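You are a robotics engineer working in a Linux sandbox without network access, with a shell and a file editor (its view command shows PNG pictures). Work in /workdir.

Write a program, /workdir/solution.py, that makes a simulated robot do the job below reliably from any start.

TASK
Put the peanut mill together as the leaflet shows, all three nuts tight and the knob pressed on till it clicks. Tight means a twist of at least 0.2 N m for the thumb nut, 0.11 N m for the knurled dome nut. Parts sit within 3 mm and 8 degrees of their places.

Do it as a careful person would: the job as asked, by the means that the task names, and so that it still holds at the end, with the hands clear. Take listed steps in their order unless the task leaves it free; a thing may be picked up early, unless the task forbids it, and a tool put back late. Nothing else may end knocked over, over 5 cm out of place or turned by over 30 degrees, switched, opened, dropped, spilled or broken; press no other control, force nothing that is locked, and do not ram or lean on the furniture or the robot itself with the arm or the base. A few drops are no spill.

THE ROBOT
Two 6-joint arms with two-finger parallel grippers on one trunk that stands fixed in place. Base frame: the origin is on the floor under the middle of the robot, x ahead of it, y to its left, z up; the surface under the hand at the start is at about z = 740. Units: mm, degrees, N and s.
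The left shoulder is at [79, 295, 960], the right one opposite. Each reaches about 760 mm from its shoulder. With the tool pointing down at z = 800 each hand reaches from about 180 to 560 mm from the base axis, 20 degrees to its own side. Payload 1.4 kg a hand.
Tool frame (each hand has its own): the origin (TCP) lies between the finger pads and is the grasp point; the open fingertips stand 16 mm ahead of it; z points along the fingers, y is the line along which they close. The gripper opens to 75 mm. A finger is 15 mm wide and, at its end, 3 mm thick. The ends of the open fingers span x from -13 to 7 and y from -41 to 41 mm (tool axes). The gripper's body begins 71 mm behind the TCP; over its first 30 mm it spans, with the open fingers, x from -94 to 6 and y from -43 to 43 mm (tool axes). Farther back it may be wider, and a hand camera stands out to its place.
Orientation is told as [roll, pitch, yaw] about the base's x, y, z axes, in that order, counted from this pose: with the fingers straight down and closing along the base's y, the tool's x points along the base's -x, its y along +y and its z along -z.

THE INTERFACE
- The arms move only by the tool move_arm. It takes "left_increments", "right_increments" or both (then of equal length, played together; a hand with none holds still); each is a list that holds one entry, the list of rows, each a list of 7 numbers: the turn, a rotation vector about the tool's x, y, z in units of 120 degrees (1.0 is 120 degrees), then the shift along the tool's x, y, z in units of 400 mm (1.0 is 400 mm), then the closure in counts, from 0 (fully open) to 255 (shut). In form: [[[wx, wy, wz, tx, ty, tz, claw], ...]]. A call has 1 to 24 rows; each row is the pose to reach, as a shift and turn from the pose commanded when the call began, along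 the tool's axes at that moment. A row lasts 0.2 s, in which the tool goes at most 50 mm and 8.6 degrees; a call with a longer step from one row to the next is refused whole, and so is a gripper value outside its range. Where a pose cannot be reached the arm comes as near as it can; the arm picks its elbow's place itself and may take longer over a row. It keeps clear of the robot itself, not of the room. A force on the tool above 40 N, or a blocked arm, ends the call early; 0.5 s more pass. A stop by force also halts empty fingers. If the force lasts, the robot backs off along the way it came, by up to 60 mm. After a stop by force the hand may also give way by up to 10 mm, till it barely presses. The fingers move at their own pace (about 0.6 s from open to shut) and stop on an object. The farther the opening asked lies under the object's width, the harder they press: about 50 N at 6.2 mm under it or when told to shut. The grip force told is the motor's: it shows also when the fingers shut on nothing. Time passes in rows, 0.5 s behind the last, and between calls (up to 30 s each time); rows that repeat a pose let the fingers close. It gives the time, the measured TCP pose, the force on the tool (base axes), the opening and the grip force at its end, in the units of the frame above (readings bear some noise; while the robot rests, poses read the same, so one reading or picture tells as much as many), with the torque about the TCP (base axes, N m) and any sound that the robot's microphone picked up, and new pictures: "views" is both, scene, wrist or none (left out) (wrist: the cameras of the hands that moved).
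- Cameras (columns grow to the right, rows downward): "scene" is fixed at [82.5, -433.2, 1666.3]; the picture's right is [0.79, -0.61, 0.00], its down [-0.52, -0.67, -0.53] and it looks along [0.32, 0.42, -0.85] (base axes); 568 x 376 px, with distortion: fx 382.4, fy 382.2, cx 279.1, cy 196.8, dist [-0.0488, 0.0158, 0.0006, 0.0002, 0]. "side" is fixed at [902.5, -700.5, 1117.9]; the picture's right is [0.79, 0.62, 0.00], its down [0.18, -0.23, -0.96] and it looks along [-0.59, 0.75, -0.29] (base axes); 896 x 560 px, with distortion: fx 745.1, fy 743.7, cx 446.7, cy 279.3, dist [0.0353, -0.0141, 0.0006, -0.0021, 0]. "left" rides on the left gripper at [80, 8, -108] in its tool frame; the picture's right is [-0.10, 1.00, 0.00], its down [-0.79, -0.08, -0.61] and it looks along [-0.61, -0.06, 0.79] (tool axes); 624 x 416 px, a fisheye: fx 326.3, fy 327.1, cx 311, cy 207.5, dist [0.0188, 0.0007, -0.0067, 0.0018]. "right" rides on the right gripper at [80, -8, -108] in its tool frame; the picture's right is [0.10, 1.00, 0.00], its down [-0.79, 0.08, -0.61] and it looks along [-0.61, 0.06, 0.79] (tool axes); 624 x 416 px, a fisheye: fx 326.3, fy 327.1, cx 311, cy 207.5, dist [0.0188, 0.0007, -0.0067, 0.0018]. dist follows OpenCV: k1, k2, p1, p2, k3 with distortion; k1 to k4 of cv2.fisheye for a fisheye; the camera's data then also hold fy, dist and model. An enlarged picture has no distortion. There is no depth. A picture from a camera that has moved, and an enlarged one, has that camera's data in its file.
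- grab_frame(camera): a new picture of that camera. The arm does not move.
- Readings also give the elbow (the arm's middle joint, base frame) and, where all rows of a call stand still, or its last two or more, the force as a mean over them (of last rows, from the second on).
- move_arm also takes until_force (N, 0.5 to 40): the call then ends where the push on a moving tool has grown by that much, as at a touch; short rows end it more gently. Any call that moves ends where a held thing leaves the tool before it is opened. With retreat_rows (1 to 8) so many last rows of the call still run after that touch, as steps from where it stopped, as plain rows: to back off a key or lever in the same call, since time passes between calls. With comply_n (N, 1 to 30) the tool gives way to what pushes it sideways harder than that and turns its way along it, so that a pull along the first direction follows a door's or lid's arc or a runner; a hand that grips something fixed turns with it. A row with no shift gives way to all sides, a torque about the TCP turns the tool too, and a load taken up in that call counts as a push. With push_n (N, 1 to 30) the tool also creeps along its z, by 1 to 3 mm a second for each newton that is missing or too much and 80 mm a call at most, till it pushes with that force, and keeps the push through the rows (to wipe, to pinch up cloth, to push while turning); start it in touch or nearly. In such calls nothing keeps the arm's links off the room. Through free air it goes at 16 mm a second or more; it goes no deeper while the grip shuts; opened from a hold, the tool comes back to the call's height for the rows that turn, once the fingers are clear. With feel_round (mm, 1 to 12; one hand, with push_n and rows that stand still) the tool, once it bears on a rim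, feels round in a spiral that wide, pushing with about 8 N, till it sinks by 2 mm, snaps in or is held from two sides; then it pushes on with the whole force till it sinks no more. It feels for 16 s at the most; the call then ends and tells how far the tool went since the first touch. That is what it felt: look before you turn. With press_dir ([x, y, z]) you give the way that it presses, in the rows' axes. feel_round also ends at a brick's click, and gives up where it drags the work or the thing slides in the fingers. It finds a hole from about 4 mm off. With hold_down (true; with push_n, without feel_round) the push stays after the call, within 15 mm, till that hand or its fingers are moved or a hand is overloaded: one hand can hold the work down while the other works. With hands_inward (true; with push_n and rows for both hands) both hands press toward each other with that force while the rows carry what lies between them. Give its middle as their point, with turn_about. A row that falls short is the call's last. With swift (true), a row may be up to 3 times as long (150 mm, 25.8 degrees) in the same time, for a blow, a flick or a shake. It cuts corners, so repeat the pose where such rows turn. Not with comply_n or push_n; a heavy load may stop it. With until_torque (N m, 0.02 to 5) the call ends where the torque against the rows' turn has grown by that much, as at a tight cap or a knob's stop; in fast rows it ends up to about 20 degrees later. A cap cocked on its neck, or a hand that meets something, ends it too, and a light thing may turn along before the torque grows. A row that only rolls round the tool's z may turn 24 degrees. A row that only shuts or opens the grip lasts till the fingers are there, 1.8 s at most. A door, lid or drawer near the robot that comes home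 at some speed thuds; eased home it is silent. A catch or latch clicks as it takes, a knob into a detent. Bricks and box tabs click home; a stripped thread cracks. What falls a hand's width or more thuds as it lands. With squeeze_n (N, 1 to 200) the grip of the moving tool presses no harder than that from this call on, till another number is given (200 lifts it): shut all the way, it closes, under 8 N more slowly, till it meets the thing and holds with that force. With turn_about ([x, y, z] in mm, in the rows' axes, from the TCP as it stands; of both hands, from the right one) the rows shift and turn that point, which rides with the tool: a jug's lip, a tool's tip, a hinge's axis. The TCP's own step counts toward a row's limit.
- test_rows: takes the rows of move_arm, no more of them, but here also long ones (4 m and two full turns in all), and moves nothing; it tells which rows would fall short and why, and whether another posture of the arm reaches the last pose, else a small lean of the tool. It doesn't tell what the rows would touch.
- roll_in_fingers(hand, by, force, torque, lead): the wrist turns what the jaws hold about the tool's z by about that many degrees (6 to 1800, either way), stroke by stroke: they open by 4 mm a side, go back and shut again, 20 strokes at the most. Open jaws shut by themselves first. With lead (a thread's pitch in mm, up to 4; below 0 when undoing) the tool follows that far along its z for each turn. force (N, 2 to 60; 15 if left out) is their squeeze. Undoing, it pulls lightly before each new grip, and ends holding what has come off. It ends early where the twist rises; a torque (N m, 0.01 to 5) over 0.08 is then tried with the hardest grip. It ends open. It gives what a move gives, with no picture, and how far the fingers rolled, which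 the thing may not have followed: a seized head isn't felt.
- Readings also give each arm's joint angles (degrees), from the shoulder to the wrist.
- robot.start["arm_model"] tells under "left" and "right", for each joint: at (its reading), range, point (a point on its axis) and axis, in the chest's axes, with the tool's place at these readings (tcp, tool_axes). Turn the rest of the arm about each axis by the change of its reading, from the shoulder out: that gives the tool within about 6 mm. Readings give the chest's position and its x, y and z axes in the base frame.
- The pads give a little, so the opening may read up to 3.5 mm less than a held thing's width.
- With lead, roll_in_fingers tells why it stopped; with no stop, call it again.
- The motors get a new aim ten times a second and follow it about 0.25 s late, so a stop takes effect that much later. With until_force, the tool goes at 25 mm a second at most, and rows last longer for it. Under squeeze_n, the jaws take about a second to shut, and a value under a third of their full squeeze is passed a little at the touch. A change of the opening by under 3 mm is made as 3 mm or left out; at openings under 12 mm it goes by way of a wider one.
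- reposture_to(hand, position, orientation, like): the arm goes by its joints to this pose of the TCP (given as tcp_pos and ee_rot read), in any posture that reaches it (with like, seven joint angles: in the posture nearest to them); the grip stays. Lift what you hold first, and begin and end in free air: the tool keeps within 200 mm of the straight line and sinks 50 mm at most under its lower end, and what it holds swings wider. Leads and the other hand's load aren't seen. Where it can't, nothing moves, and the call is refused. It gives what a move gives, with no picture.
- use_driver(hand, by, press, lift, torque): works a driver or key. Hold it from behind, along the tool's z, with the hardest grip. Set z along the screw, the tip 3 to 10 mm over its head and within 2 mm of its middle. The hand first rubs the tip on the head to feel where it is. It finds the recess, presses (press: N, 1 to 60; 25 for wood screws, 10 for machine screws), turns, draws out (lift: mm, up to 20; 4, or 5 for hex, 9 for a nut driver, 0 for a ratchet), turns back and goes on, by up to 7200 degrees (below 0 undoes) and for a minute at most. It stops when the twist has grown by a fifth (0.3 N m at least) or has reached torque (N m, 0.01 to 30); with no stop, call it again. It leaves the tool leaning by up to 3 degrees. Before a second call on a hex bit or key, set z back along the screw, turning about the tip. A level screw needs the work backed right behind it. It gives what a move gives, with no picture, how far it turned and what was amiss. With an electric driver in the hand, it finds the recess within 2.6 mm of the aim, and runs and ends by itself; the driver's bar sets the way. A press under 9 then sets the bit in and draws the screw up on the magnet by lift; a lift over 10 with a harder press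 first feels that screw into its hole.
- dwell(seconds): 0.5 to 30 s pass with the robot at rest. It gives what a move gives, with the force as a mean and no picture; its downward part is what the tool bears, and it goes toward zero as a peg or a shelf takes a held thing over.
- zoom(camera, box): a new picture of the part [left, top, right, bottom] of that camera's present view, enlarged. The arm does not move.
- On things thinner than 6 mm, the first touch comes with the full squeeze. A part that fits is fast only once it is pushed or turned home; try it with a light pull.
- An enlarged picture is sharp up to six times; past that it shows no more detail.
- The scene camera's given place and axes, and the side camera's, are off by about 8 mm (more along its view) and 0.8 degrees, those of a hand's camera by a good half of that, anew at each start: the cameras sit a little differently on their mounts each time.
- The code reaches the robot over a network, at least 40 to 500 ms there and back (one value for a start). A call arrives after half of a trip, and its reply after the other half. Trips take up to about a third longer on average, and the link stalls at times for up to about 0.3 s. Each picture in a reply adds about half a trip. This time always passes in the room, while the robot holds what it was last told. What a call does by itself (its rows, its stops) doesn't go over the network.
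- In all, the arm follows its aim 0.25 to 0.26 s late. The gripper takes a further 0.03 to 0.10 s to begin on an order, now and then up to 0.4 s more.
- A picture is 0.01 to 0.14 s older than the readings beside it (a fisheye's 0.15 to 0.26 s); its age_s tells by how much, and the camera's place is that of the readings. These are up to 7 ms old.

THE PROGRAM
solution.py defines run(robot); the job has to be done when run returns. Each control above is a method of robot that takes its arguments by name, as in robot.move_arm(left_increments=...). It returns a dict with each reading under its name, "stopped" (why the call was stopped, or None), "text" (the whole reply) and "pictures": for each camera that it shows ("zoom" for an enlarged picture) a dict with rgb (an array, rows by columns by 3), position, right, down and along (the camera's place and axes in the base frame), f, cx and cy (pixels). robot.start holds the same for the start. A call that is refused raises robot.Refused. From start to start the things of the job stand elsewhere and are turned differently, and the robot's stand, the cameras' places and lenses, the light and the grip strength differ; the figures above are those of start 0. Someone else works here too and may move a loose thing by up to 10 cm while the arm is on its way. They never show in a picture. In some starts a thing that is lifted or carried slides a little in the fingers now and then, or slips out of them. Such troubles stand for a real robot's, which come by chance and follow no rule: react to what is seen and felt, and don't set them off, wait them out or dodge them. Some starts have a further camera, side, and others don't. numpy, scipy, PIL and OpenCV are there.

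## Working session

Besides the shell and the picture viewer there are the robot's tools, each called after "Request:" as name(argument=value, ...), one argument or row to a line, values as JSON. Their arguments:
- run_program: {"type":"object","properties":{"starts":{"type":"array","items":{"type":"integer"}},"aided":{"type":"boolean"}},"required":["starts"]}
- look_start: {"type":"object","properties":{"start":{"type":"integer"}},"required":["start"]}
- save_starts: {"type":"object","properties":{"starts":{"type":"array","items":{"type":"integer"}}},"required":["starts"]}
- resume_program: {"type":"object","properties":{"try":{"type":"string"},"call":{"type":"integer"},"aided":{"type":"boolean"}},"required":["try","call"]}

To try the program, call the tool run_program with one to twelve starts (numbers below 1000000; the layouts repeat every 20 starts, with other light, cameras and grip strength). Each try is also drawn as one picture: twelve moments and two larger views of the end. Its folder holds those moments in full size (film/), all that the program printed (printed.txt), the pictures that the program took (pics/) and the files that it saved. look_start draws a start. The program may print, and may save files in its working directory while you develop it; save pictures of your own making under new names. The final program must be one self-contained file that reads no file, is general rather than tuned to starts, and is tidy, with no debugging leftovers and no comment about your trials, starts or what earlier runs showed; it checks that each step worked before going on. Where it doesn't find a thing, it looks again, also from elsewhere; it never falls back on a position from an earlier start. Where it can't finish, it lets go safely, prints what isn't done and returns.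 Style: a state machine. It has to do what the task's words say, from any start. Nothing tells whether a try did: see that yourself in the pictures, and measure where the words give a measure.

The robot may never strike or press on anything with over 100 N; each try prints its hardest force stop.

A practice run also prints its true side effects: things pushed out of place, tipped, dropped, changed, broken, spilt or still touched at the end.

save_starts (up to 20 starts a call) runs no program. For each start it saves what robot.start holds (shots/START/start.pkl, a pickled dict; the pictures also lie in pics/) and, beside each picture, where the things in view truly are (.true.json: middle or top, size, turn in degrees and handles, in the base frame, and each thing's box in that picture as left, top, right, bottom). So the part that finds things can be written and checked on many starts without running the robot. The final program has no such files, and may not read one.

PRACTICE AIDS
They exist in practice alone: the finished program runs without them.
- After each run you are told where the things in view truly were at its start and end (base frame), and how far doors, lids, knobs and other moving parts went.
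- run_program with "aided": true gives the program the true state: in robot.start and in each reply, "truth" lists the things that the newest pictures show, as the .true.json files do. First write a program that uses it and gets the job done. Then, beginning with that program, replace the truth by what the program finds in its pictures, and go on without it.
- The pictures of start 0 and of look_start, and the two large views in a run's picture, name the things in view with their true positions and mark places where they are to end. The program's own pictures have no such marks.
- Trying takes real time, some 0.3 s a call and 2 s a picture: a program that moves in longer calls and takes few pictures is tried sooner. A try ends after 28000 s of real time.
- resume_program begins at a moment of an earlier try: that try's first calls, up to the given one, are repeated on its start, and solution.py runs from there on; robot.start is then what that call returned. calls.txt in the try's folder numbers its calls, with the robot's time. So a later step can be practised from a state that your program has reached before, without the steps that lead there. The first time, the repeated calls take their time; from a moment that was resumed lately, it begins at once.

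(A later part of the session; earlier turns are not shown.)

```bash
cd /workdir/dev; ls ../runs/030_start136 | grep state_5; ls ../runs/030_start136 | grep state_6; tail -25 ../runs/030_start136/notes.log | cut -c1-220; cat src/i_find.py
```

```text
state_502.pkl
state_504.pkl
state_509.pkl
state_513.pkl
state_541.pkl
state_548.pkl
state_56.pkl
state_576.pkl
state_580.pkl
state_608.pkl
# 504 gauge sta.69 cup.87 dec.97 rin.98 sha.98 aug.91 bias [-0.   0.1  0.6] 0.1
# 504 seated seal True 0.99 [ 0.57  0.05 -0.03] [ 0.23 -0.06] [445, -31, 832] yaw -121 tilt 0 z [830, 834]
# 504 == FASTEN seal t 835 cpu 109
# 504 DONE seal [445, -31, 832] yaw -121 tilt 0 z [830, 834]
# 504 == PICK hopper t 835 cpu 109
# 504 plan hopper right score 7.8 open 75.0 tilt 70 q [-6. 64. 64. -0. -0. -4.] rest 0.0 
# 509 TROUBLE the hopper is not where it was
# 509 == RECOVER hopper t 847 cpu 109
# 513 stand 0.82 [440.42 -27.97] lean 0 yaw 95 | [445, -30, 798] yaw -86 tilt 0 z [740, 856]
# 513 == FIND hopper t 854 cpu 110
# 541 measure hopper [0.92 0.81] [ 776. -321.  764.] lean 0 yaw 84 | [780, -320, 765] yaw -96 tilt 0 z [740, 791]
# 541 == PICK hopper t 895 cpu 119
# 541 TROUBLE no hand can take the hopper as it seems to lie
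# 541 == RECOVER hopper t 895 cpu 119
# 548 stand 0.86 [438.94 -30.47] lean 0 yaw 94 | [445, -30, 798] yaw -86 tilt 0 z [740, 856]
# 548 == FIND hopper t 913 cpu 120
# 576 measure hopper [0.92 0.81] [ 776. -320.  765.] lean 0 yaw 84 | [780, -320, 765] yaw -96 tilt 0 z [740, 791]
# 576 == PICK hopper t 956 cpu 128
# 576 TROUBLE no hand can take the hopper as it seems to lie
# 576 == RECOVER hopper t 956 cpu 128
# 580 stand 0.82 [440.52 -27.74] lean 0 yaw 95 | [445, -30, 798] yaw -86 tilt 0 z [740, 856]
# 580 == FIND hopper t 969 cpu 128
# 608 measure hopper [0.93 0.81] [ 776. -321.  764.] lean 0 yaw 84 | [780, -320, 765] yaw -96 tilt 0 z [740, 791]
# 608 == PICK hopper t 1012 cpu 136
# 608 TROUBLE no hand can take the hopper as it seems to lie
# ----------------------------------------------------------------------------
# Finding things.
# ----------------------------------------------------------------------------

# The leans, in degrees about their x axes, at which things may come to rest.
LEANS = {
    "cup": (0, 90, 13, 180), "deck": (0, 180, 90), "ring": (0, 22, 90), "shaft": (0, 95), "auger": (0, 90, 25),
    "seal": (0, 14), "hopper": (0, 17, -17, 87, 180), "nut": (0, 38, 20, 55, 90, 130, 155, 180),
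    "lid": (0, 19, 143, 180), "spacer": (0, 28, 90), "crank": (0, 72, -72, 90, -90, 35, -35, 180),
    "dome": (0, 28, 60, 90, 150, 180), "knob": (0, 82, 20, 180),
}
# Directions to look from at one attempt after the other: degrees off the shoulder's line and off the vertical.
VIEWPOINTS = (0, 45), (14, 38), (-14, 52), (22, 55), (-22, 35)
# The agreement that proves a thing found is less where edges show poorly, and more where they lie close together.
SURE = {"deck": 0.73, "cup": 0.8, "crank": 0.8, "auger": 0.86, "dome": 0.88}
# Their outlines are much the same at any lean, so a rough match tells little.
SHINY = ("nut", "dome")
# Lightness, redness and blueness against those of the boards, and their spreads.
BOARD_TINT = (5.12, 0.24, -0.38)
TINTS = {
    "stand": (-0.46, 0.69, 0.24, 0.3, 0.15, 0.12), "cup": (-0.25, 0.0, 0.06, 0.15, 0.05, 0.07),
    "deck": (-0.14, -0.07, 0.17, 0.2, 0.05, 0.08), "ring": (-0.8, -0.03, 0.14, 0.3, 0.07, 0.12),
    "shaft": (-0.7, -0.02, 0.1, 0.28, 0.06, 0.1), "auger": (0.05, -0.14, 0.23, 0.27, 0.06, 0.08),
    "seal": (-0.35, -0.44, 0.65, 0.2, 0.12, 0.12), "hopper": (-0.75, 0.63, 0.11, 0.22, 0.15, 0.09),
    "nut": (-0.68, 0.14, -0.52, 0.3, 0.09, 0.2), "lid": (0.31, -0.19, 0.3, 0.22, 0.05, 0.06),
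    "spacer": (-0.41, -0.59, -0.14, 0.22, 0.16, 0.08), "crank": (-0.85, -0.06, 0.22, 0.26, 0.07, 0.11),
    "dome": (-0.38, -0.01, 0.1, 0.28, 0.08, 0.11), "knob": (-0.54, 0.16, -0.16, 0.28, 0.06, 0.08),
}


def grain_of(shape):
    return max(shape.radius / 28, 1.1)


def attitudes(kind, lean):
    """Rotations that cover all headings at one lean."""
    shape, slant = SHAPES[kind], abs(np.sin(lean))
    span = np.pi if kind in ("stand", "deck", "hopper") and slant < 0.01 else 2 * np.pi
    count = 1 + int(span * shape.radius * (slant if shape.round else 1) / (3.2 * grain_of(shape)))
    return [rz(span * k / count) @ rx(lean) @ rz(spin) for k, spin in product(range(count), shape.phases[::2])]


def mask_hands(view):
    """Marks the hand in a picture as blind, which is cheaper than tracing rays past it."""
    balls = carried(inv(view.mount), gripper_balls(round(FULL_OPENING))[:-13])
    for pixel, ball in zip(view.pixels(balls[:, :3]), balls):
        cv2.circle(view.blind, pixel.round().astype(int), int((ball[3] + 2.5) * view.f / norm(ball[:3])), 1, -1)
    view.hands = []
    return view


def tints(view, points):
    """Lightness, redness and blueness at points, and whether the picture shows them."""
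    pixels = view.project(points)
    return view.sample(pixels) @ np.array([[1 / 3, 1, 0], [1 / 3, -1, -1], [1 / 3, 0, 1]]), view.shows(pixels)


def commonness(colours, seen):
    """How densely the colours that are seen crowd round each of them."""
    cell = np.array([0.08, 0.025, 0.03])
    bins = tuple(np.clip(colours / cell + [24, 40, 40], 0, [39, 79, 79]).astype(int).transpose(2, 0, 1))
    counts = np.zeros((40, 80, 80), np.float32)
    np.add.at(counts, bins, seen)
    return ndimage.gaussian_filter(counts, 1.0)[bins] / (seen.sum() + 1) / cell.prod()


class Chart:
    """The colours on a part of the table, as several pictures show them."""

    CELL = 2.0
    HEIGHTS = {"shaft": 27, "cup": 36}  # at which tall things show their colours best

    def __init__(self, views, boards, centre, reach):
        self.views, self.whites = views, []
        self.points = (shift_grid((*reach, 0), self.CELL) + [*centre[:2], TABLE]).reshape(2 * int(reach[1] / self.CELL) + 1, -1, 3)
        wood = np.array([apply(board.T, shift_grid((100, 130, 0), 8) + 9 * UP) for board in boards])
        for view in views:
            white, shown = tints(view, wood) if boards else (None, np.zeros(1))
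            self.whites.append(np.median(white[shown], axis=0) if shown.sum() > 100 else BOARD_TINT)

    def candidates(self, kind):
        """The places whose colour speaks most for a kind of thing: (likeness, point)."""
        mean, spread = np.reshape(TINTS[kind], (2, 3))
        points, total, weight = self.points + self.HEIGHTS.get(kind, 16) * UP, 0.0, 0.25
        for view, white in zip(self.views, self.whites):
            colours, seen = tints(view, points)
            trust = seen * (300 / norm(points - view.T[:3, 3], axis=-1)) ** 2
            own = np.exp(-0.5 * np.sum(((colours - white - mean) / spread) ** 2, -1)) / (15.7 * spread.prod())
            total, weight = total + trust * own / (own + 4 * commonness(colours - white, seen) + 0.3), weight + trust
        blur = np.prod((SHAPES[kind].high - SHAPES[kind].low)[:2]) ** 0.5 / 3.2 / self.CELL
        likeness = ndimage.gaussian_filter(total / weight, blur, mode="constant")
        peaks = likeness == ndimage.maximum_filter(likeness, int(4 * blur) + 3)
        peaks &= np.pad(np.ones(np.subtract(peaks.shape, 8), bool), 4)
        return best_first(zip(likeness[peaks], points[peaks]))


def recognise(views, kind, point, lean, grain):
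    """Rough matches for a kind of thing near a point, best first: (score, pose)."""
    shape = SHAPES[kind]
    poses = [resting(shape, R, point) for R in attitudes(kind, lean * DEG)]
    reach = 14 + 0.3 * np.ptp(apply(poses[0], shape.creases[0])[:, :2], axis=0).max()
    return search(views, shape, poses, (reach, reach, 12), grain, down=True)


def swivelled(shape, T, size):
    """A pose, and the ones next to it in which the shape's ends have moved sideways by up to `size` mm."""
    return [about(apply(T, shape.middle), rz(way / shape.radius)) @ T for way in np.linspace(-size, size, 5)]


def sharpened(views, shape, T, neighbours):
    """A rough match, improved step by step: (score, pose)."""
    for size in np.geomspace(3.2 * grain_of(shape), 1.8, 2 + (shape.radius > 35)):
        score, T = search(views, shape, neighbours(shape, T, size), size, np.clip(size / 4, 0.7, 1.5))[0]
    return score, T


def glance(scene, arm, target, turn, zenith, distance, radius=None):
    """Goes to look at a target, `turn` degrees off the line from the shoulder and `zenith` degrees off the vertical."""
    target = np.array(target, float)
    look_from(scene, arm, target, heading(target - arm.shoulder) + turn * DEG, zenith * DEG, distance)
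    return snap(scene, arm, target, radius, play=()) if radius else mask_hands(snap(scene, arm, play=()))


def stand_near(view, point, reach):
    """The best match for the stand within reach of a point: (score, pose)."""
    shape = SHAPES["stand"]
    poses = [pose(R, [point[0], point[1], TABLE]) for R in attitudes("stand", 0)]
    rough = search([view], shape, poses, (reach, reach, 0), 4.0, down=True)[:3]
    return best_first(search([view], shape, swivelled(shape, T, 9), (16, 16, 0), 1.8)[0] for _, T in rough)[0]


def spot_stand(view):
    """The best match for the stand in a picture of the table: (score, pose)."""
    chart = Chart([view], [], WORKPLACE, (260, 300))
    return best_first([stand_near(view, point, 60) for _, point in chart.candidates("stand")[:5]])[0]


def sight_stand(scene, arm, sightings, attempt):
    """Finds the stand, looks at it from all round, and calibrates the arms with each new sighting."""
    if not sightings:
        score, T = spot_stand(glance(scene, arm, WORKPLACE, *VIEWPOINTS[attempt % len(VIEWPOINTS)], 400))
        if score < 0.15:
            raise Trouble("the stand is not to be seen")
        scene.stand.T = T
    for turn, zenith, distance in (0, 45, 330), (35, 45, 300), (20, 60, 280), (-20, 60, 280), (-35, 45, 300), (0, 32, 300):
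        doubt = 45 if any(s.arm is arm for s in sightings) else 90
        view = glance(scene, arm, apply(scene.stand.T, 35 * UP), turn, zenith, distance, 90 + doubt)
        sighting = Sighting(arm, view, scene.stand, doubt)
        if sighting.agreement > 0.7:
            sightings.append(sighting)
            scene.stand.T = calibrate_arms(scene.arms, sightings)
        elif not sightings:
            raise Trouble("what looked like the stand is not it")
    if sum(s.arm is arm and gap(s.stand_pose(), scene.stand.T)[0] < 6 for s in sightings) < 5:
        raise Trouble(f"the {arm.name} camera's views of the stand do not agree")


def find_board(views, board, side):
    """Pale wood shows poorly on a wooden table, so the best match in each quarter of its side gets a closer look."""
    matches = []
    for x, y in product((-80, 80), (220, 380)):
        poses = [pose(rz(yaw * DEG), WORKPLACE + [x, y * side, 0]) for yaw in range(-135, -44, 3)]
        frame = Frame(search(views, board.shape, poses, (84, 84, 0), 4.0, down=True)[0][1], np.array([0, 0, 4]) * DEG, [8, 8, 0])
        fit(views, [(board.shape, frame)], (6, 3, 2))
        matches.append((search(views, board.shape, [frame.T], (2, 2, 0), 1.5, down=True)[0][0], frame.T))
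    score, T = best_first(matches)[0]
    if score < 0.36:
        raise Trouble(f"the {board.name} is not to be seen")
    board.T = T


def survey(scene, arm, attempt):
    """Charts an arm's half of the table, from other places and farther out at each attempt."""
    board, (turn, zenith) = scene.things[arm.name + " board"], VIEWPOINTS[attempt % len(VIEWPOINTS)]
    views = [glance(scene, arm, WORKPLACE + [-70, y * arm.side, 0], turn, zenith - 12, 340) for y in (170, 300, 430)]
    find_board(views, board, arm.side)
    wide = 1 + 0.5 * min(attempt, 2)
    for x, y in (-1, 1), (1, 1), (1, -1), (-1, -1):
        target = board.T[:3, 3] + [80 * x, 100 * y * arm.side * wide, 0]
        views.append(glance(scene, arm, target, -turn - 20 * y * arm.side, 38 + 5 * x, 320))
    return Chart(views, [board], board.T[:3, 3] + [10, 0, 0], (195 + 50 * (wide - 1), 230 * wide))


def suspects(scene, chart, thing):
    """The free places on a chart where a thing may be, the likeliest first."""
    def free(point):
        spots = [(shape, apply(inv(T), point)) for shape, T in scene.bodies(*scene.boards)]
        return all(shape.distance(spot) > 1 and norm(spot - shape.middle) > 14 for shape, spot in spots)

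    peaks = [(likeness, point) for likeness, point in chart.candidates(thing.kind)[:40] if free(point)]
    return [point for likeness, point in peaks if likeness > 0.4 * peaks[0][0]]


def grounded(scene, shape, T):
    """A measured pose, set level if it nearly is, and onto the table or board if it nearly rests there."""
    if abs(T[2, 2]) > np.cos(2.5 * DEG):
        T = about(apply(T, shape.middle), turn_onto(T[:3, 2], UP * T[2, 2] + 1e-6)) @ T
    points = apply(T, shape.rim)
    boards = [(board.shape, board.T) for board in scene.boards if board.T is not None]
    height = gaps(np.c_[points, np.zeros(len(points))], boards).min()
    return shifted(T, -height * UP) if height < 3 else T


def measure(views, kind, point, others):
    """The pose of a thing near a point that fits enlarged pictures best: ((agreement, clarity), pose)."""
    shape, reckoned, results = SHAPES[kind], [view.frame.T for view in views], []
    roughs = [recognise(views, kind, point, lean, max(shape.radius / 30, 0.6)) for lean in LEANS[kind]]
    usual, *rivals = [match for matches in roughs for match in matches[:2]]
    outsiders = [match for matches in roughs for match in matches[2:]] if kind in SHINY else []
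    for rank, (_, rough) in enumerate([usual] + best_first(rivals)[:7] + outsiders):
        for neighbours in (swivelled, nudged) if rank < 8 else (swivelled,):
            for view, place in zip(views, reckoned):
                view.frame.__init__(place, *PLAY)
            score, T = refined(views, shape, sharpened(views, shape, rough, neighbours)[1], (2.5, 1.5, 1), others)
            edges = sum(len(view.outline(shape, T)[0]) for view in views)
            results.append((edges * (score - 0.6) if score > 0.6 else score - 1, (score, clarity(views, shape, T, others)), T))
        _, scores, T = best_first(results)[0]
        if rank > 1 and scores[0] > 0.9 or rank > 6 and scores[0] < 0.73:
            break
    return scores, T


def inspect(scene, arm, thing, point, attempt=0):
    """Measures a thing near a point from two sides. Returns whether it is there."""
    turn, zenith = VIEWPOINTS[attempt % len(VIEWPOINTS)]
    first = 32 * np.sign(wrap(heading(arm.T[:, 1]) - np.pi / 2 - heading(point - arm.shoulder)) + 1e-6)
    views = [glance(scene, arm, point, turn + aside, zenith, 320, 1.3 * thing.shape.radius + 28) for aside in (first, -first)]
    others = scene.bodies(thing, *scene.boards)
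    (score, clear), T = measure(views, thing.kind, point, others)
    taken = any(np.mean(shape.distance(apply(inv(place) @ T, thing.shape.rim)) < 2) > 0.4 for shape, place in others)
    found = clear > 0.42 and score > (0.95 if taken else SURE.get(thing.kind, 0.83))
    thing.T = grounded(scene, thing.shape, T) if found else None
    return found


def find_things(scene, arm, things, attempt):
    """Looks for things on an arm's half of the table."""
    scene.park()
    chart = survey(scene, arm, attempt)
    for thing in things:
        for point in suspects(scene, chart, thing)[:5]:
            if inspect(scene, arm, thing, point, attempt):
                break


def locate_stand(scene, arm, moved=False):
    """Checks where the stand is, with all that is on it, and looks round for it if it has moved."""
    stand, mill = scene.stand, scene.mill
    for tried, (turn, zenith) in enumerate(VIEWPOINTS):
        view = glance(scene, arm, apply(stand.T, 40 * UP), turn - 10 * arm.side, zenith + 8, 400, 240 if moved else 150)
        if moved:
            T = stand_near(view, stand_near(view, stand.middle, 130)[1][:3, 3], 20)[1]
            T = T if T[:, 0] @ stand.T[:, 0] > 0 else T @ pose(rz(np.pi))
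        else:
            T = search([view], stand.shape, [stand.T], (15, 15, 0), 2.0, scene.bodies(stand))[0][1]
        view.frame.__init__(view.frame.T, *PLAY)
        base = Frame(T, np.array([0, 0, 4]) * DEG, [8, 8, 0])
        placed = [(thing.shape, Frame(T @ inv(stand.T) @ thing.T, parent=base)) for thing in mill]
        if agreement(fit([view], placed, (6, 3, 1.5), scene.bodies(*mill)), placed[0][1]) > (0.83 - 0.03 * tried if moved else 0.78):
            for thing, (_, frame) in zip(mill, placed):
                thing.T = frame.T
            return
        moved = True
    raise Trouble("the stand is not where it was")
```

```bash
cd /workdir/dev; cat src/j_work.py src/l_job.py
```

```text
# ----------------------------------------------------------------------------
# Handling the parts.
# ----------------------------------------------------------------------------


def held_shape(arm):
    return Squashed(arm.held.shape, min((arm.opening + arm.squeeze / 20) / arm.hold.width, 1)) if arm.held.kind == "seal" else arm.held.shape


class Gauge:
    """One look at the mill that updates its parts' poses and the arms' own."""

    def __init__(self, scene, arms, centre, radius, reach=3.0):
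        self.scene, self.arms, self.arm, self.mill = scene, arms, arms[0], scene.mill
        self.views = [snap(scene, arm, centre, radius) for arm in arms]
        self.fit(reach)

    def find_held(self):
        """Measures how the first arm holds its part, which may have slid or swung between the pads. Returns the agreement."""
        arm, shape, others = self.arm, held_shape(self.arm), self.scene.bodies()
        starts = arm.T @ arm.grip, slid(self.views, shape, arm.T @ arm.grip, 8, others)
        score, T = best_first(refined(self.views, shape, start, (1.5 * shape.pitch, 1), others) for start in starts)[0]
        for doubtful, reach, size in (0.95, 6, min(shape.radius / 4, 6)), (0.8, 20, shape.radius / 2.5):
            if score < doubtful:
                score, T = hunt(self.views, shape, T, reach, size, others, hinge=arm.T[:3, 1])
        arm.grip = inv(arm.T) @ T
        self.fit(1.8, arm.held)
        return self.agreement[arm.held]

    def fit(self, reach, held=None):
        for arm, view in zip(self.arms, self.views):
            view.frame.__init__(arm.T, *PLAY, home=inv(arm.bias) @ arm.T)
        stand = Frame(self.scene.stand.T, np.array([0, 0, 0.1]) * DEG * reach, np.array([0.3, 0.3, 0]) * reach)
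        frames = {self.scene.stand: stand}
        for thing in self.mill[1:]:
            parent = frames[self.scene.things["crank"]] if thing.kind == "knob" else stand
            turn, shift = (2 if thing.kind == "crank" else 0.4) * DEG, [0.4, 0.4, 0.8 if thing.lift else 0.3]
            frames[thing] = Frame(thing.T, turn, shift, parent, home=design_pose(self.scene, thing))
        placed = [(thing.shape, frame) for thing, frame in frames.items()]
        others = self.scene.bodies(*self.mill)
        if self.arm.held and not held:
            others.append((held_shape(self.arm), self.arm.T @ self.arm.grip))
        if held:
            frames[held] = Frame(self.arm.T @ self.arm.grip, 2 * DEG, 1.5, self.views[0].frame, apply(self.arm.T, 10 * UP))
            placed.append((held_shape(self.arm), frames[held]))
        matches = fit(self.views, placed, [r for r in (9, 6, 3, 1.8, 1) if r <= reach], others)
        self.agreement = {thing: agreement(matches, frame) for thing, frame in frames.items()}
        for arm, view in zip(self.arms, self.views):
            arm.seen_at(view.frame.T)
            view.frame.__init__(arm.T)
        for thing in self.mill:
            thing.T = frames[thing].T
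        if held:
            self.arm.grip = inv(self.arm.T) @ frames[held].T


def close_look(scene, arm, thing):
    """Measures a loose part from near by."""
    view = snap(scene, arm, thing.middle, thing.shape.radius + 14)
    others = scene.bodies(thing)
    start = search([view], thing.shape, [thing.T], (9, 9, 0), 0.6 * thing.shape.pitch, others)[0][1]
    flat = abs(thing.T[2, 2]) > 0.9999
    frame = Frame(start, np.array([0.4, 0.4, 3] if flat else [2, 2, 2]) * DEG, [5, 5, 0.4 if flat else 1], pivot=thing.middle)
    if agreement(fit([view], [(thing.shape, frame)], (3, 1.8, 1), others)) < 0.7:
        thing.T = None
        raise Trouble(f"the {thing.name} is not where it was")
    thing.T = frame.T
    arm.seen_at(view.frame.T)


def grip_on(arm, hold, name, squeeze=None):
    """Shuts the fingers, and checks that they have met something as wide as they should."""
    arm.hold = hold
    arm.jaws(hold.shut, squeeze or hold.squeeze)
    if not arm.gripping:
        raise Trouble(f"the fingers did not close on the {name}")


def on_mill(scene, thing, T):
    """Whether a part at pose T is already on its way down to its seat."""
    offset = (T - seat_pose(scene, thing))[:3, 3]
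    return thing.brought and norm(offset[:2]) < 10 and offset[2] < SEATS[thing.name].hover


def threaded_on(scene, arm):
    """Whether the held part could not fall off the mill any more."""
    thing, T = arm.held, arm.T @ arm.grip
    lift = (T - seat_pose(scene, thing))[2, 3]
    return on_mill(scene, thing, T) and lift < (30 if thing.kind == "seal" else SEATS[thing.name].entry - 4)


def pick(scene, thing, grasp):
    arm, hold = grasp.arm, grasp.hold
    scene.travel(scene.other(arm), rest_pose(scene.other(arm)))
    arm.jaws(grasp.opening if hold.inside else max(grasp.opening, 45))
    scene.travel(arm, backed(thing.T @ grasp.tool, 45, hold))
    close_look(scene, arm, thing)
    if arm.opening > grasp.opening + 3:
        arm.jaws(grasp.opening)
    goal = thing.T @ grasp.tool
    arm.settle(backed(goal, 22, hold), 1.2, 2.0, 1.5 * DEG, tries=3)
    arm.hold, place, thing.T = hold, thing.T, None
    arm.settle(goal, 0.8, 1.0, 1.5 * DEG, step=8, tries=4)
    grip_on(arm, hold, thing.name)
    arm.held, arm.grip = thing, inv(arm.T) @ place
    arm.grip[1, 3] -= apply(arm.grip, hold.point)[1]
    if thing.kind == "seal":
        arm.grip = arm.grip @ pose(rz(heading(arm.grip[1]) - np.pi / 2))
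    if not on_mill(scene, thing, place):
        arm.line(shifted(goal, 32 * UP), 7)
        arm.make_up(arm.miss(shifted(goal, 32 * UP)))


def hover(scene, grasp):
    """Carries the held part to over its seat, and brings the other camera to watch from the side."""
    arm, thing, seat = grasp.arm, grasp.arm.held, SEATS[grasp.arm.held.name]
    if not on_mill(scene, thing, arm.T @ arm.grip):
        locate_stand(scene, scene.other(arm))
        scene.travel(arm, seat_pose(scene, thing, seat.hover + 6, grasp.spin) @ grasp.tool)
    thing.brought, mouth = True, seat_pose(scene, thing, seat.entry)[:3, 3]
    look_from(scene, scene.other(arm), mouth, arm.side * 55 * DEG)
    if Gauge(scene, [arm, scene.other(arm)], mouth, 115, reach=9).agreement[scene.stand] < 0.62:
        locate_stand(scene, scene.other(arm))
        raise Trouble("the mill has moved")


class Insertion:
    """Brings the held part down onto its seat.

    The joints' friction makes the tool lag whenever it turns back, so it only ever moves down while it feels its way.
    """

    def __init__(self, scene, grasp):
        self.scene, self.arm, self.thing = scene, grasp.arm, grasp.arm.held
        self.seat, self.rest = SEATS[self.thing.name], grasp.rest
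        self.aim, self.tool = self.lift, self.arm.T
        self.orient(level=True)

    @property
    def lift(self):
        return (self.arm.T @ self.arm.grip - seat_pose(self.scene, self.thing))[2, 3]

    def goal(self, lift, turn=0.0):
        R = rz(turn) @ self.tool[:3, :3]
        return pose(R, seat_pose(self.scene, self.thing, lift)[:3, 3] - R @ self.arm.grip[:3, 3])

    def orient(self, level):
        """Chooses the tool's attitude that levels the part, and that lines it up with the stand."""
        if level:
            self.tool = upright(self.tool @ self.arm.grip) @ inv(self.arm.grip)
        if self.seat.keyed:
            turn = heading(self.scene.stand.T[:, 0]) - heading(self.tool @ self.arm.grip[:, 0])
            self.tool = pose(rz(wrap(turn, np.pi))) @ self.tool

    def look(self, level=False):
        arm = self.arm
        if not arm.gripping:
            raise Trouble(f"the {self.thing.name} has slipped out")
        radius = np.clip(self.thing.shape.radius + 25, 45, 105)
        if Gauge(self.scene, [arm, self.scene.other(arm)], (arm.T @ arm.grip)[:3, 3], radius).find_held() < 0.6:
            raise Trouble(f"the {self.thing.name} does not show in the fingers")
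        self.orient(level)

    def step(self, way, steer=True):
        """Aims lower. Returns how far the part is off its line."""
        self.aim -= way
        self.arm.line(self.goal(self.aim), 4)
        miss = self.arm.miss(self.goal(self.aim))
        if steer:
            self.arm.make_up(miss, height=False)
        aside = (self.arm.T @ self.arm.grip - seat_pose(self.scene, self.thing, self.aim))[:2, 3]
        return norm(aside) + abs(miss[2]) * POST_X * self.seat.keyed

    def approach(self, free):
        """Brings the part in line, just over the lift `free` at which it may first touch."""
        self.aim = free + 9
        self.arm.settle(self.goal(self.aim), 2, 2.5, 2 * DEG, step=10, tries=3)
        self.look(level=True)
        for _ in range(8):
            off = self.step(np.clip(self.lift - free - 3.5, 0, 3))
            if off < 1.2 and self.lift < free + 5:
                break
        self.look()
        for _ in range(5):
            if self.step(np.clip(self.lift - free - 2, 0, 1.5)) < 0.7:
                break

    def lower(self, free):
        """Goes down till the part is at rest or held back."""
        stalls, lag = 0, self.lift - self.aim
        while (lift := self.lift) > self.rest + 0.7:
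            way = 2.5 if lift > free - 4 else np.clip(lift - self.rest, 2.5, 8)
            self.step(way, steer=lift > free + 3)
            if lift - self.lift > 0.75 * way:
                stalls, lag = 0, self.lift - self.aim
            elif lift - self.lift < 0.35 * way and ((stalls := stalls + 1) > 4 or self.lift < free + 1.5):
                self.aim = max(self.aim, self.lift - lag - 1)
                return

    def feel(self):
        """Leans lightly on what holds the part back, and rubs round. Returns whether the part sank."""
        lift, t = self.lift, np.linspace(0, 1, 23)
        on_hexagon = self.thing.kind == "crank" and lift < self.seat.entry - 5
        for force, radius, swing in (0.3, 2.0, 0), (0.6, 3.0, 34), (0.9, 2.0, -34), (1.2, 4.0, 34), (1.6, 2.5, -34):
            shifts = radius * np.minimum(8 * t, 1.1 * np.sqrt(1 - t))[:, None] * [rz(6.5 * np.pi * k + force * 7)[:, 0] for k in t]
            turns = swing * np.sin(np.pi * t) if on_hexagon else 0.9 * self.seat.keyed * np.sin(4 * np.pi * t)
            poses = [shifted(self.goal(self.aim, turn * DEG), shift) for turn, shift in zip(turns, shifts)]
            self.arm.play([self.arm.bearing(T, -force * UP) for T in poses + poses[-1:]])
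            if self.lift < lift - 1.5:
                self.aim -= lift - self.lift
                return True
            self.arm.make_up(self.arm.miss(self.goal(self.aim)), height=False)
        return False

    def point_toward(self, side):
        """Turns the seated part toward the left (1) or the right (-1), as far as the arm can with ease."""
        missing, turns = wrap(heading(side * self.scene.stand.T[:, 0]) - heading(self.tool @ self.arm.grip[:, 0])), [0.0]
        obstacles = self.scene.obstacles(self.arm, *self.scene.mill)
        for turn in missing * eased(abs(missing) / (6 * DEG)):
            if comfort(self.arm, self.goal(0, turn), backed(self.goal(0, turn), 50)) < 0.35:
                break
            if self.scene.clearance(self.arm, self.goal(0, turn), obstacles) < 25:
                break
            turns.append(turn)
        self.arm.follow([self.goal(-1, turn) for turn in turns])

    def run(self):
        free = min(self.seat.entry, self.lift - 2)
        if self.lift > self.seat.hover - 8:
            self.arm.settle(self.goal(self.seat.hover + 2), 2, 2.5, 2 * DEG, tries=3)
            if self.seat.clear:
                self.look(level=True)
                self.arm.settle(self.goal(self.seat.hover - 4), 1.5, 4, 2 * DEG, tries=3)
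        for _ in range(4):
            self.approach(free)
            self.lower(free)
            while self.lift > self.rest + 2 and self.feel():
                self.lower(self.lift + 2)
            if self.lift <= self.rest + 2:
                return
            free = min(self.seat.entry, self.lift)
        raise Trouble(f"the {self.thing.name} does not go onto its seat")


def release(arm, spare=14):
    """Lets go, and draws the hand back."""
    hold = arm.hold
    arm.relax()
    if arm.held:
        arm.held.T = arm.T @ arm.grip
    arm.held = arm.grip = None
    arm.jaws(hold.opening(spare) if hold.inside else max(hold.opening(spare), arm.opening + 6))
    arm.hold = None
    arm.line(backed(arm.T, 50, hold), 12)


def set_down(scene, arm, place):
    """Brings the held part to a pose on the table. It may topple there, so it is measured anew."""
    thing, goal = arm.held, place @ inv(arm.grip)
    if on_mill(scene, thing, arm.T @ arm.grip):
        arm.line(shifted(arm.T, UP * (seat_pose(scene, thing, SEATS[thing.name].hover + 8) - arm.T @ arm.grip)[2, 3]), 4)
    scene.travel(arm, shifted(goal, 35 * UP))
    arm.settle(shifted(goal, 10 * UP), 2, 2, 2 * DEG, step=8, tries=2)
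    arm.settle(goal, 2, 1, 2 * DEG, step=4, tries=2)
    release(arm, 8)
    point, thing.T, thing.brought = thing.middle, None, False
    inspect(scene, arm, thing, point)


def seated(scene, arms, thing, lift, fall):
    """Measures a part that should be `lift` over its seat, but may be higher by up to `fall`. Returns whether it is fitted."""
    seat, yaw = SEATS[thing.name], heading(scene.stand.T[:, 0] if thing.T is None else upright(thing.T)[:, 0])
    thing.T, thing.fitted = pose(rz(yaw), seat_pose(scene, thing, lift)[:3, 3]), False
    views = Gauge(scene, arms, thing.middle + UP * fall / 2, thing.shape.radius + fall / 2 + 25).views
    base = scene.things[seat.base].T @ pose(p=[seat.x, 0, seat.z])
    wanted = base @ pose(rz(yaw - heading(base[:, 0])), lift * UP)
    score, T = hunt(views, thing.shape, wanted, (4, 4, fall + 8), 5, scene.bodies(thing))
    *aside, over = (inv(base) @ T)[:3, 3]
    straight = norm(aside) < (2.2 if thing.kind == "cup" else 4) and angle_between(T[:3, 2], base[:3, 2]) < 7 * DEG
    thing.fitted = score > 0.6 and straight and -3.5 < over < seat.loose + (4.2 if seat.loose else 2.2)
    thing.T, thing.lift = T if score > 0.6 else None, min(over + 0.5, seat.loose) if over > 2 else 0.0
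    return thing.fitted


def seen_seated(scene, thing, lift, attempt=0):
    """Like `seated`, with both cameras brought to the sides of the mill."""
    turn, zenith = VIEWPOINTS[attempt % len(VIEWPOINTS)]
    for arm in scene.arms:
        look_from(scene, arm, seat_pose(scene, thing, 10)[:3, 3], -arm.side * (45 + turn) * DEG, (zenith + 12) * DEG, 290)
    Gauge(scene, scene.arms, apply(scene.stand.T, 80 * UP), 125, reach=6)
    return seated(scene, scene.arms, thing, lift, SEATS[thing.name].entry - lift)


def drag_post(scene, arm, post, pivot, goal):
    """Slides the stand by one post, in an arc about the other."""
    hold, obstacles = HOLDS["post"], scene.obstacles(arm)
    swing, reach = wrap(heading(goal - pivot) - heading(post - pivot)), norm(goal - pivot) / norm(post - pivot)
    shifts = [pivot + rz(swing * t) @ (post - pivot) * (1 + (reach - 1) * t) - post for t in eased(norm(goal - post) / 8)]
    options = []
    for yaw, tilt in product(range(-90, 91, 15), (35, 45, 55)):
        T = shifted(hold.tool(yaw * DEG, tilt * DEG), post)
        ease = comfort(arm, T, backed(T, 60), shifted(T, shifts[-1]))
        if ease > 0 and min(scene.clearance(arm, backed(T, d), obstacles, 42) for d in (0, 20, 40, 60)) > 6:
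            options.append((4 * ease - abs(arm.joints_for(T)[5]) - tilt / 50, T))
    if not options:
        return False
    T = max(options, key=lambda option: option[0])[1]
    arm.jaws(42)
    scene.travel(arm, backed(T, 60))
    arm.settle(T, 2, 4, 2 * DEG)
    grip_on(arm, hold, "stand's post")
    pulls = 5 * unit(np.diff([np.zeros(3), *shifts], axis=0)) + 1.5 * UP
    arm.glide(arm.bearing(T, pulls[0]), 8)
    arm.play([arm.bearing(shifted(T, shift), pull) for shift, pull in zip(shifts, pulls)])
    for force in (8, 11, 14):
        miss = arm.miss(shifted(T, shifts[-1]))[3:] * [1, 1, 0]
        if miss @ unit(pulls[-1]) > 9:
            arm.glide(arm.bearing(shifted(T, shifts[-1]), force * (unit(miss) + 0.3 * UP)), 6)
    way = (arm.T - T)[:3, 3] * [1, 1, 0]
    scene.stand.T = shifted(about(post, rz(heading(post + way - pivot) - heading(post - pivot))), way) @ scene.stand.T
    release(arm, 26)
    return True


def stand_goal(scene):
    """A place for the stand, crosswise between the boards, that both arms reach well and that is clear of the parts."""
    x, y, _ = scene.between_boards
    best = np.array([max(x - 110, 410), np.clip(-20, y - 40, y + 40), TABLE])
    points = np.vstack([apply(T, shape.rim) for shape, T in scene.bodies(scene.stand)])
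    goals = [pose(rz(np.pi / 2), best + shift) for shift in shift_grid((30, 60, 0), 10) + [30, 0, 0]]
    plate = scene.stand.shape.bodies[0]
    return max(goals, key=lambda T: min(plate.flat_distance(apply(inv(T), points)).min(), 40) - gap(T, pose(p=best))[0] / 2)


def position_stand(scene):
    """Slides the empty stand to where both hands can work on it."""
    stand, ends = scene.stand, [[POST_X, 0, 0], [-POST_X, 0, 0]]
    goals = apply(stand_goal(scene), ends)
    for move in range(8):
        stand.T = stand.T if stand.T[1, 0] > 0 else stand.T @ pose(rz(np.pi))
        posts = apply(stand.T, ends)
        misses = norm(goals - posts, axis=1)
        if misses.max() < 24 + move ** 2 / 2:
            return
        scene.park()
        order = np.argsort(posts[:, 0] if misses.min() > 25 and not move else -misses)
        for k, crossed, share in product(order, (0, 1), (1, 0.5)):
            arm = scene.arms[k ^ crossed]
            if drag_post(scene, arm, posts[k], posts[1 - k], posts[k] + share * (goals[k] - posts[k])):
                locate_stand(scene, arm, moved=True)
                break
    raise Trouble("the stand cannot be brought within reach")
# ----------------------------------------------------------------------------
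# The job, as a state machine.
# ----------------------------------------------------------------------------

# The parts that are laid out on each side, those that are easiest to tell first.
SIDES = {
    "left": ("seal", "left nut", "deck", "ring", "shaft", "cup", "auger"),
    "right": ("hopper", "spacer", "lid", "knob", "right nut", "crank", "dome"),
}
FASTENINGS = {"nut": tighten_nut, "dome": tighten_dome, "knob": press_knob}
SETBACKS_PER_STEP = 8


class State(Enum):
    CHOOSE = auto()
    CALIBRATE = auto()
    FIND = auto()
    POSITION = auto()
    PICK = auto()
    SET_DOWN = auto()
    INSERT = auto()
    CHECK = auto()
    FASTEN = auto()
    ALIGN = auto()
    RECOVER = auto()
    FINISH = auto()
    DONE = auto()


class Job:
    """Each state is the method of that name, and returns the next state. Any trouble leads to RECOVER."""

    def __init__(self, robot):
        self.scene, self.troubles = Scene(robot), (Trouble, robot.Refused)
        self.parts = [self.scene.things[name] for name in SEATS]
        self.calibrated = self.positioned = self.aligned = False
        self.grasp, self.setbacks = None, Counter()

    def run(self):
        state = State.CHOOSE
        while state is not State.DONE:
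            try:
                state = getattr(self, state.name.lower())()
            except self.troubles as trouble:
                print(f"{state.name}: {trouble}")
                self.setbacks[self.step] += 1
                state = State.RECOVER if self.attempt < SETBACKS_PER_STEP else State.FINISH

    @property
    def part(self):
        """The first part in the leaflet's order that is not done."""
        return next((part for part in self.parts if not part.done), None)

    @property
    def step(self):
        return self.calibrated, self.positioned, self.part, self.part and self.part.fitted

    @property
    def attempt(self):
        return self.setbacks[self.step]

    def choose(self):
        if not self.calibrated:
            return State.CALIBRATE
        if any(arm.held for arm in self.scene.arms):
            return State.INSERT if self.grasp.stopover is None else State.SET_DOWN
        if any(part.T is None for part in self.parts):
            return State.FIND
        if not self.positioned:
            return State.POSITION
        if self.part:
            return State.FASTEN if self.part.fitted else State.PICK
        return State.FINISH if self.aligned else State.ALIGN

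    def calibrate(self):
        scene, sightings = self.scene, []
        scene.stand.T = None
        for arm in scene.arms:
            arm.errors = arm.prior.copy()
        for arm in scene.arms[::-1 if self.attempt % 2 else 1]:
            scene.park()
            look_from(scene, arm, WORKPLACE, -arm.side * (32 - 8 * self.attempt) * DEG, 45 * DEG, 400)
            calibrate_camera(scene, arm)
            sight_stand(scene, arm, sightings, self.attempt)
        self.calibrated = True
        return State.CHOOSE

    def find(self):
        """Looks for missing parts: on the mill if they have been there, then on their side, then on the other."""
        scene, part = self.scene, self.part
        if part.T is None and part.brought:
            seen_seated(scene, part, SEATS[part.name].loose, self.attempt)
        rounds = [(arm, arm) for arm in scene.arms] + [(arm, scene.other(arm)) for arm in scene.arms if self.attempt > 1]
        for arm, side in rounds:
            missing = [scene.things[name] for name in SIDES[side.name] if scene.things[name].T is None]
            if missing:
                find_things(scene, arm, missing, self.attempt)
        if missing := [part.name for part in self.parts if part.T is None]:
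            raise Trouble("not found: " + ", ".join(missing))
        scene.charted()
        return State.CHOOSE

    def position(self):
        position_stand(self.scene)
        self.positioned = True
        return State.CHOOSE

    def pick(self):
        self.grasp = plan_grasp(self.scene, self.part, self.attempt)
        pick(self.scene, self.part, self.grasp)
        for arm in self.scene.arms:
            arm.clicked &= self.part.brought
        return State.CHOOSE

    def set_down(self):
        set_down(self.scene, self.grasp.arm, self.grasp.stopover)
        return State.CHOOSE

    def insert(self):
        hover(self.scene, self.grasp)
        insertion = Insertion(self.scene, self.grasp)
        insertion.run()
        if self.part.kind == "crank":
            insertion.point_toward(crank_hand(self.scene).side)
        release(self.grasp.arm, 12)
        return State.CHECK

    def check(self):
        scene, part, arm, loose = self.scene, self.part, self.grasp.arm, SEATS[self.part.name].loose
        fall = max((part.T - seat_pose(scene, part, loose))[2, 3], 0)
        if not (seated(scene, [arm, scene.other(arm)], part, loose, fall) or seen_seated(scene, part, loose)):
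            raise Trouble(f"the {part.name} does not sit in its place")
        return State.FASTEN

    def fasten(self):
        part = self.part
        if part.kind in FASTENINGS:
            FASTENINGS[part.kind](self.scene, part, self.attempt)
            if not any(seen_seated(self.scene, part, 0.0, look) and not part.lift for look in range(2)):
                raise Trouble(f"the {part.name} has not gone all the way down")
        part.done = True
        return State.CHOOSE

    def align(self):
        turn_crank(self.scene, np.sign(self.scene.things["crank"].T[1, 0]), 4 * DEG)
        self.aligned = True
        return State.CHOOSE

    def recover(self):
        """Frees the hands, but for a part that is still well held, and checks that the stand has not moved."""
        scene = self.scene
        for arm in scene.arms:
            if arm.held:
                arm.line(arm.T)
                if not arm.gripping:
                    arm.held = arm.grip = None
            if arm.hold and not arm.held:
                release(arm)
        if holder := next((arm for arm in scene.arms if arm.held), None):
            return State.CHOOSE if self.attempt % 3 else self.start_over(holder)
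        if self.calibrated:
            scene.park()
            locate_stand(scene, scene.arms[self.attempt % 2])
        if scene.things["crank"].fitted:
            find_crank(scene)
        return State.CHOOSE

    def start_over(self, arm):
        """Lets a part that is already threaded on slide down by itself, and puts any other back on the table."""
        if threaded_on(self.scene, arm):
            release(arm, 12)
            return State.CHECK
        self.grasp.stopover = resting_place(self.scene, arm.held, self.grasp)
        return State.SET_DOWN

    def finish(self):
        """Clears the hands, and tells what is not done."""
        scene = self.scene
        for arm in sorted(scene.arms, key=lambda arm: bool(arm.hold)):
            try:
                if arm.held and not on_mill(scene, arm.held, arm.T @ arm.grip):
                    set_down(scene, arm, resting_place(scene, arm.held, self.grasp))
                if arm.hold:
                    release(arm)
                scene.travel(arm, rest_pose(arm))
            except self.troubles as trouble:
                print(f"The {arm.name} hand is not clear: {trouble}")
        left = [part.name for part in self.parts if not part.done] + ["lining up the crank"] * (not self.aligned)
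        print("Not done: " + ", ".join(left) if left else "The mill is assembled.")
        return State.DONE


def run(robot):
    cv2.setNumThreads(1)
    Job(robot).run()
```

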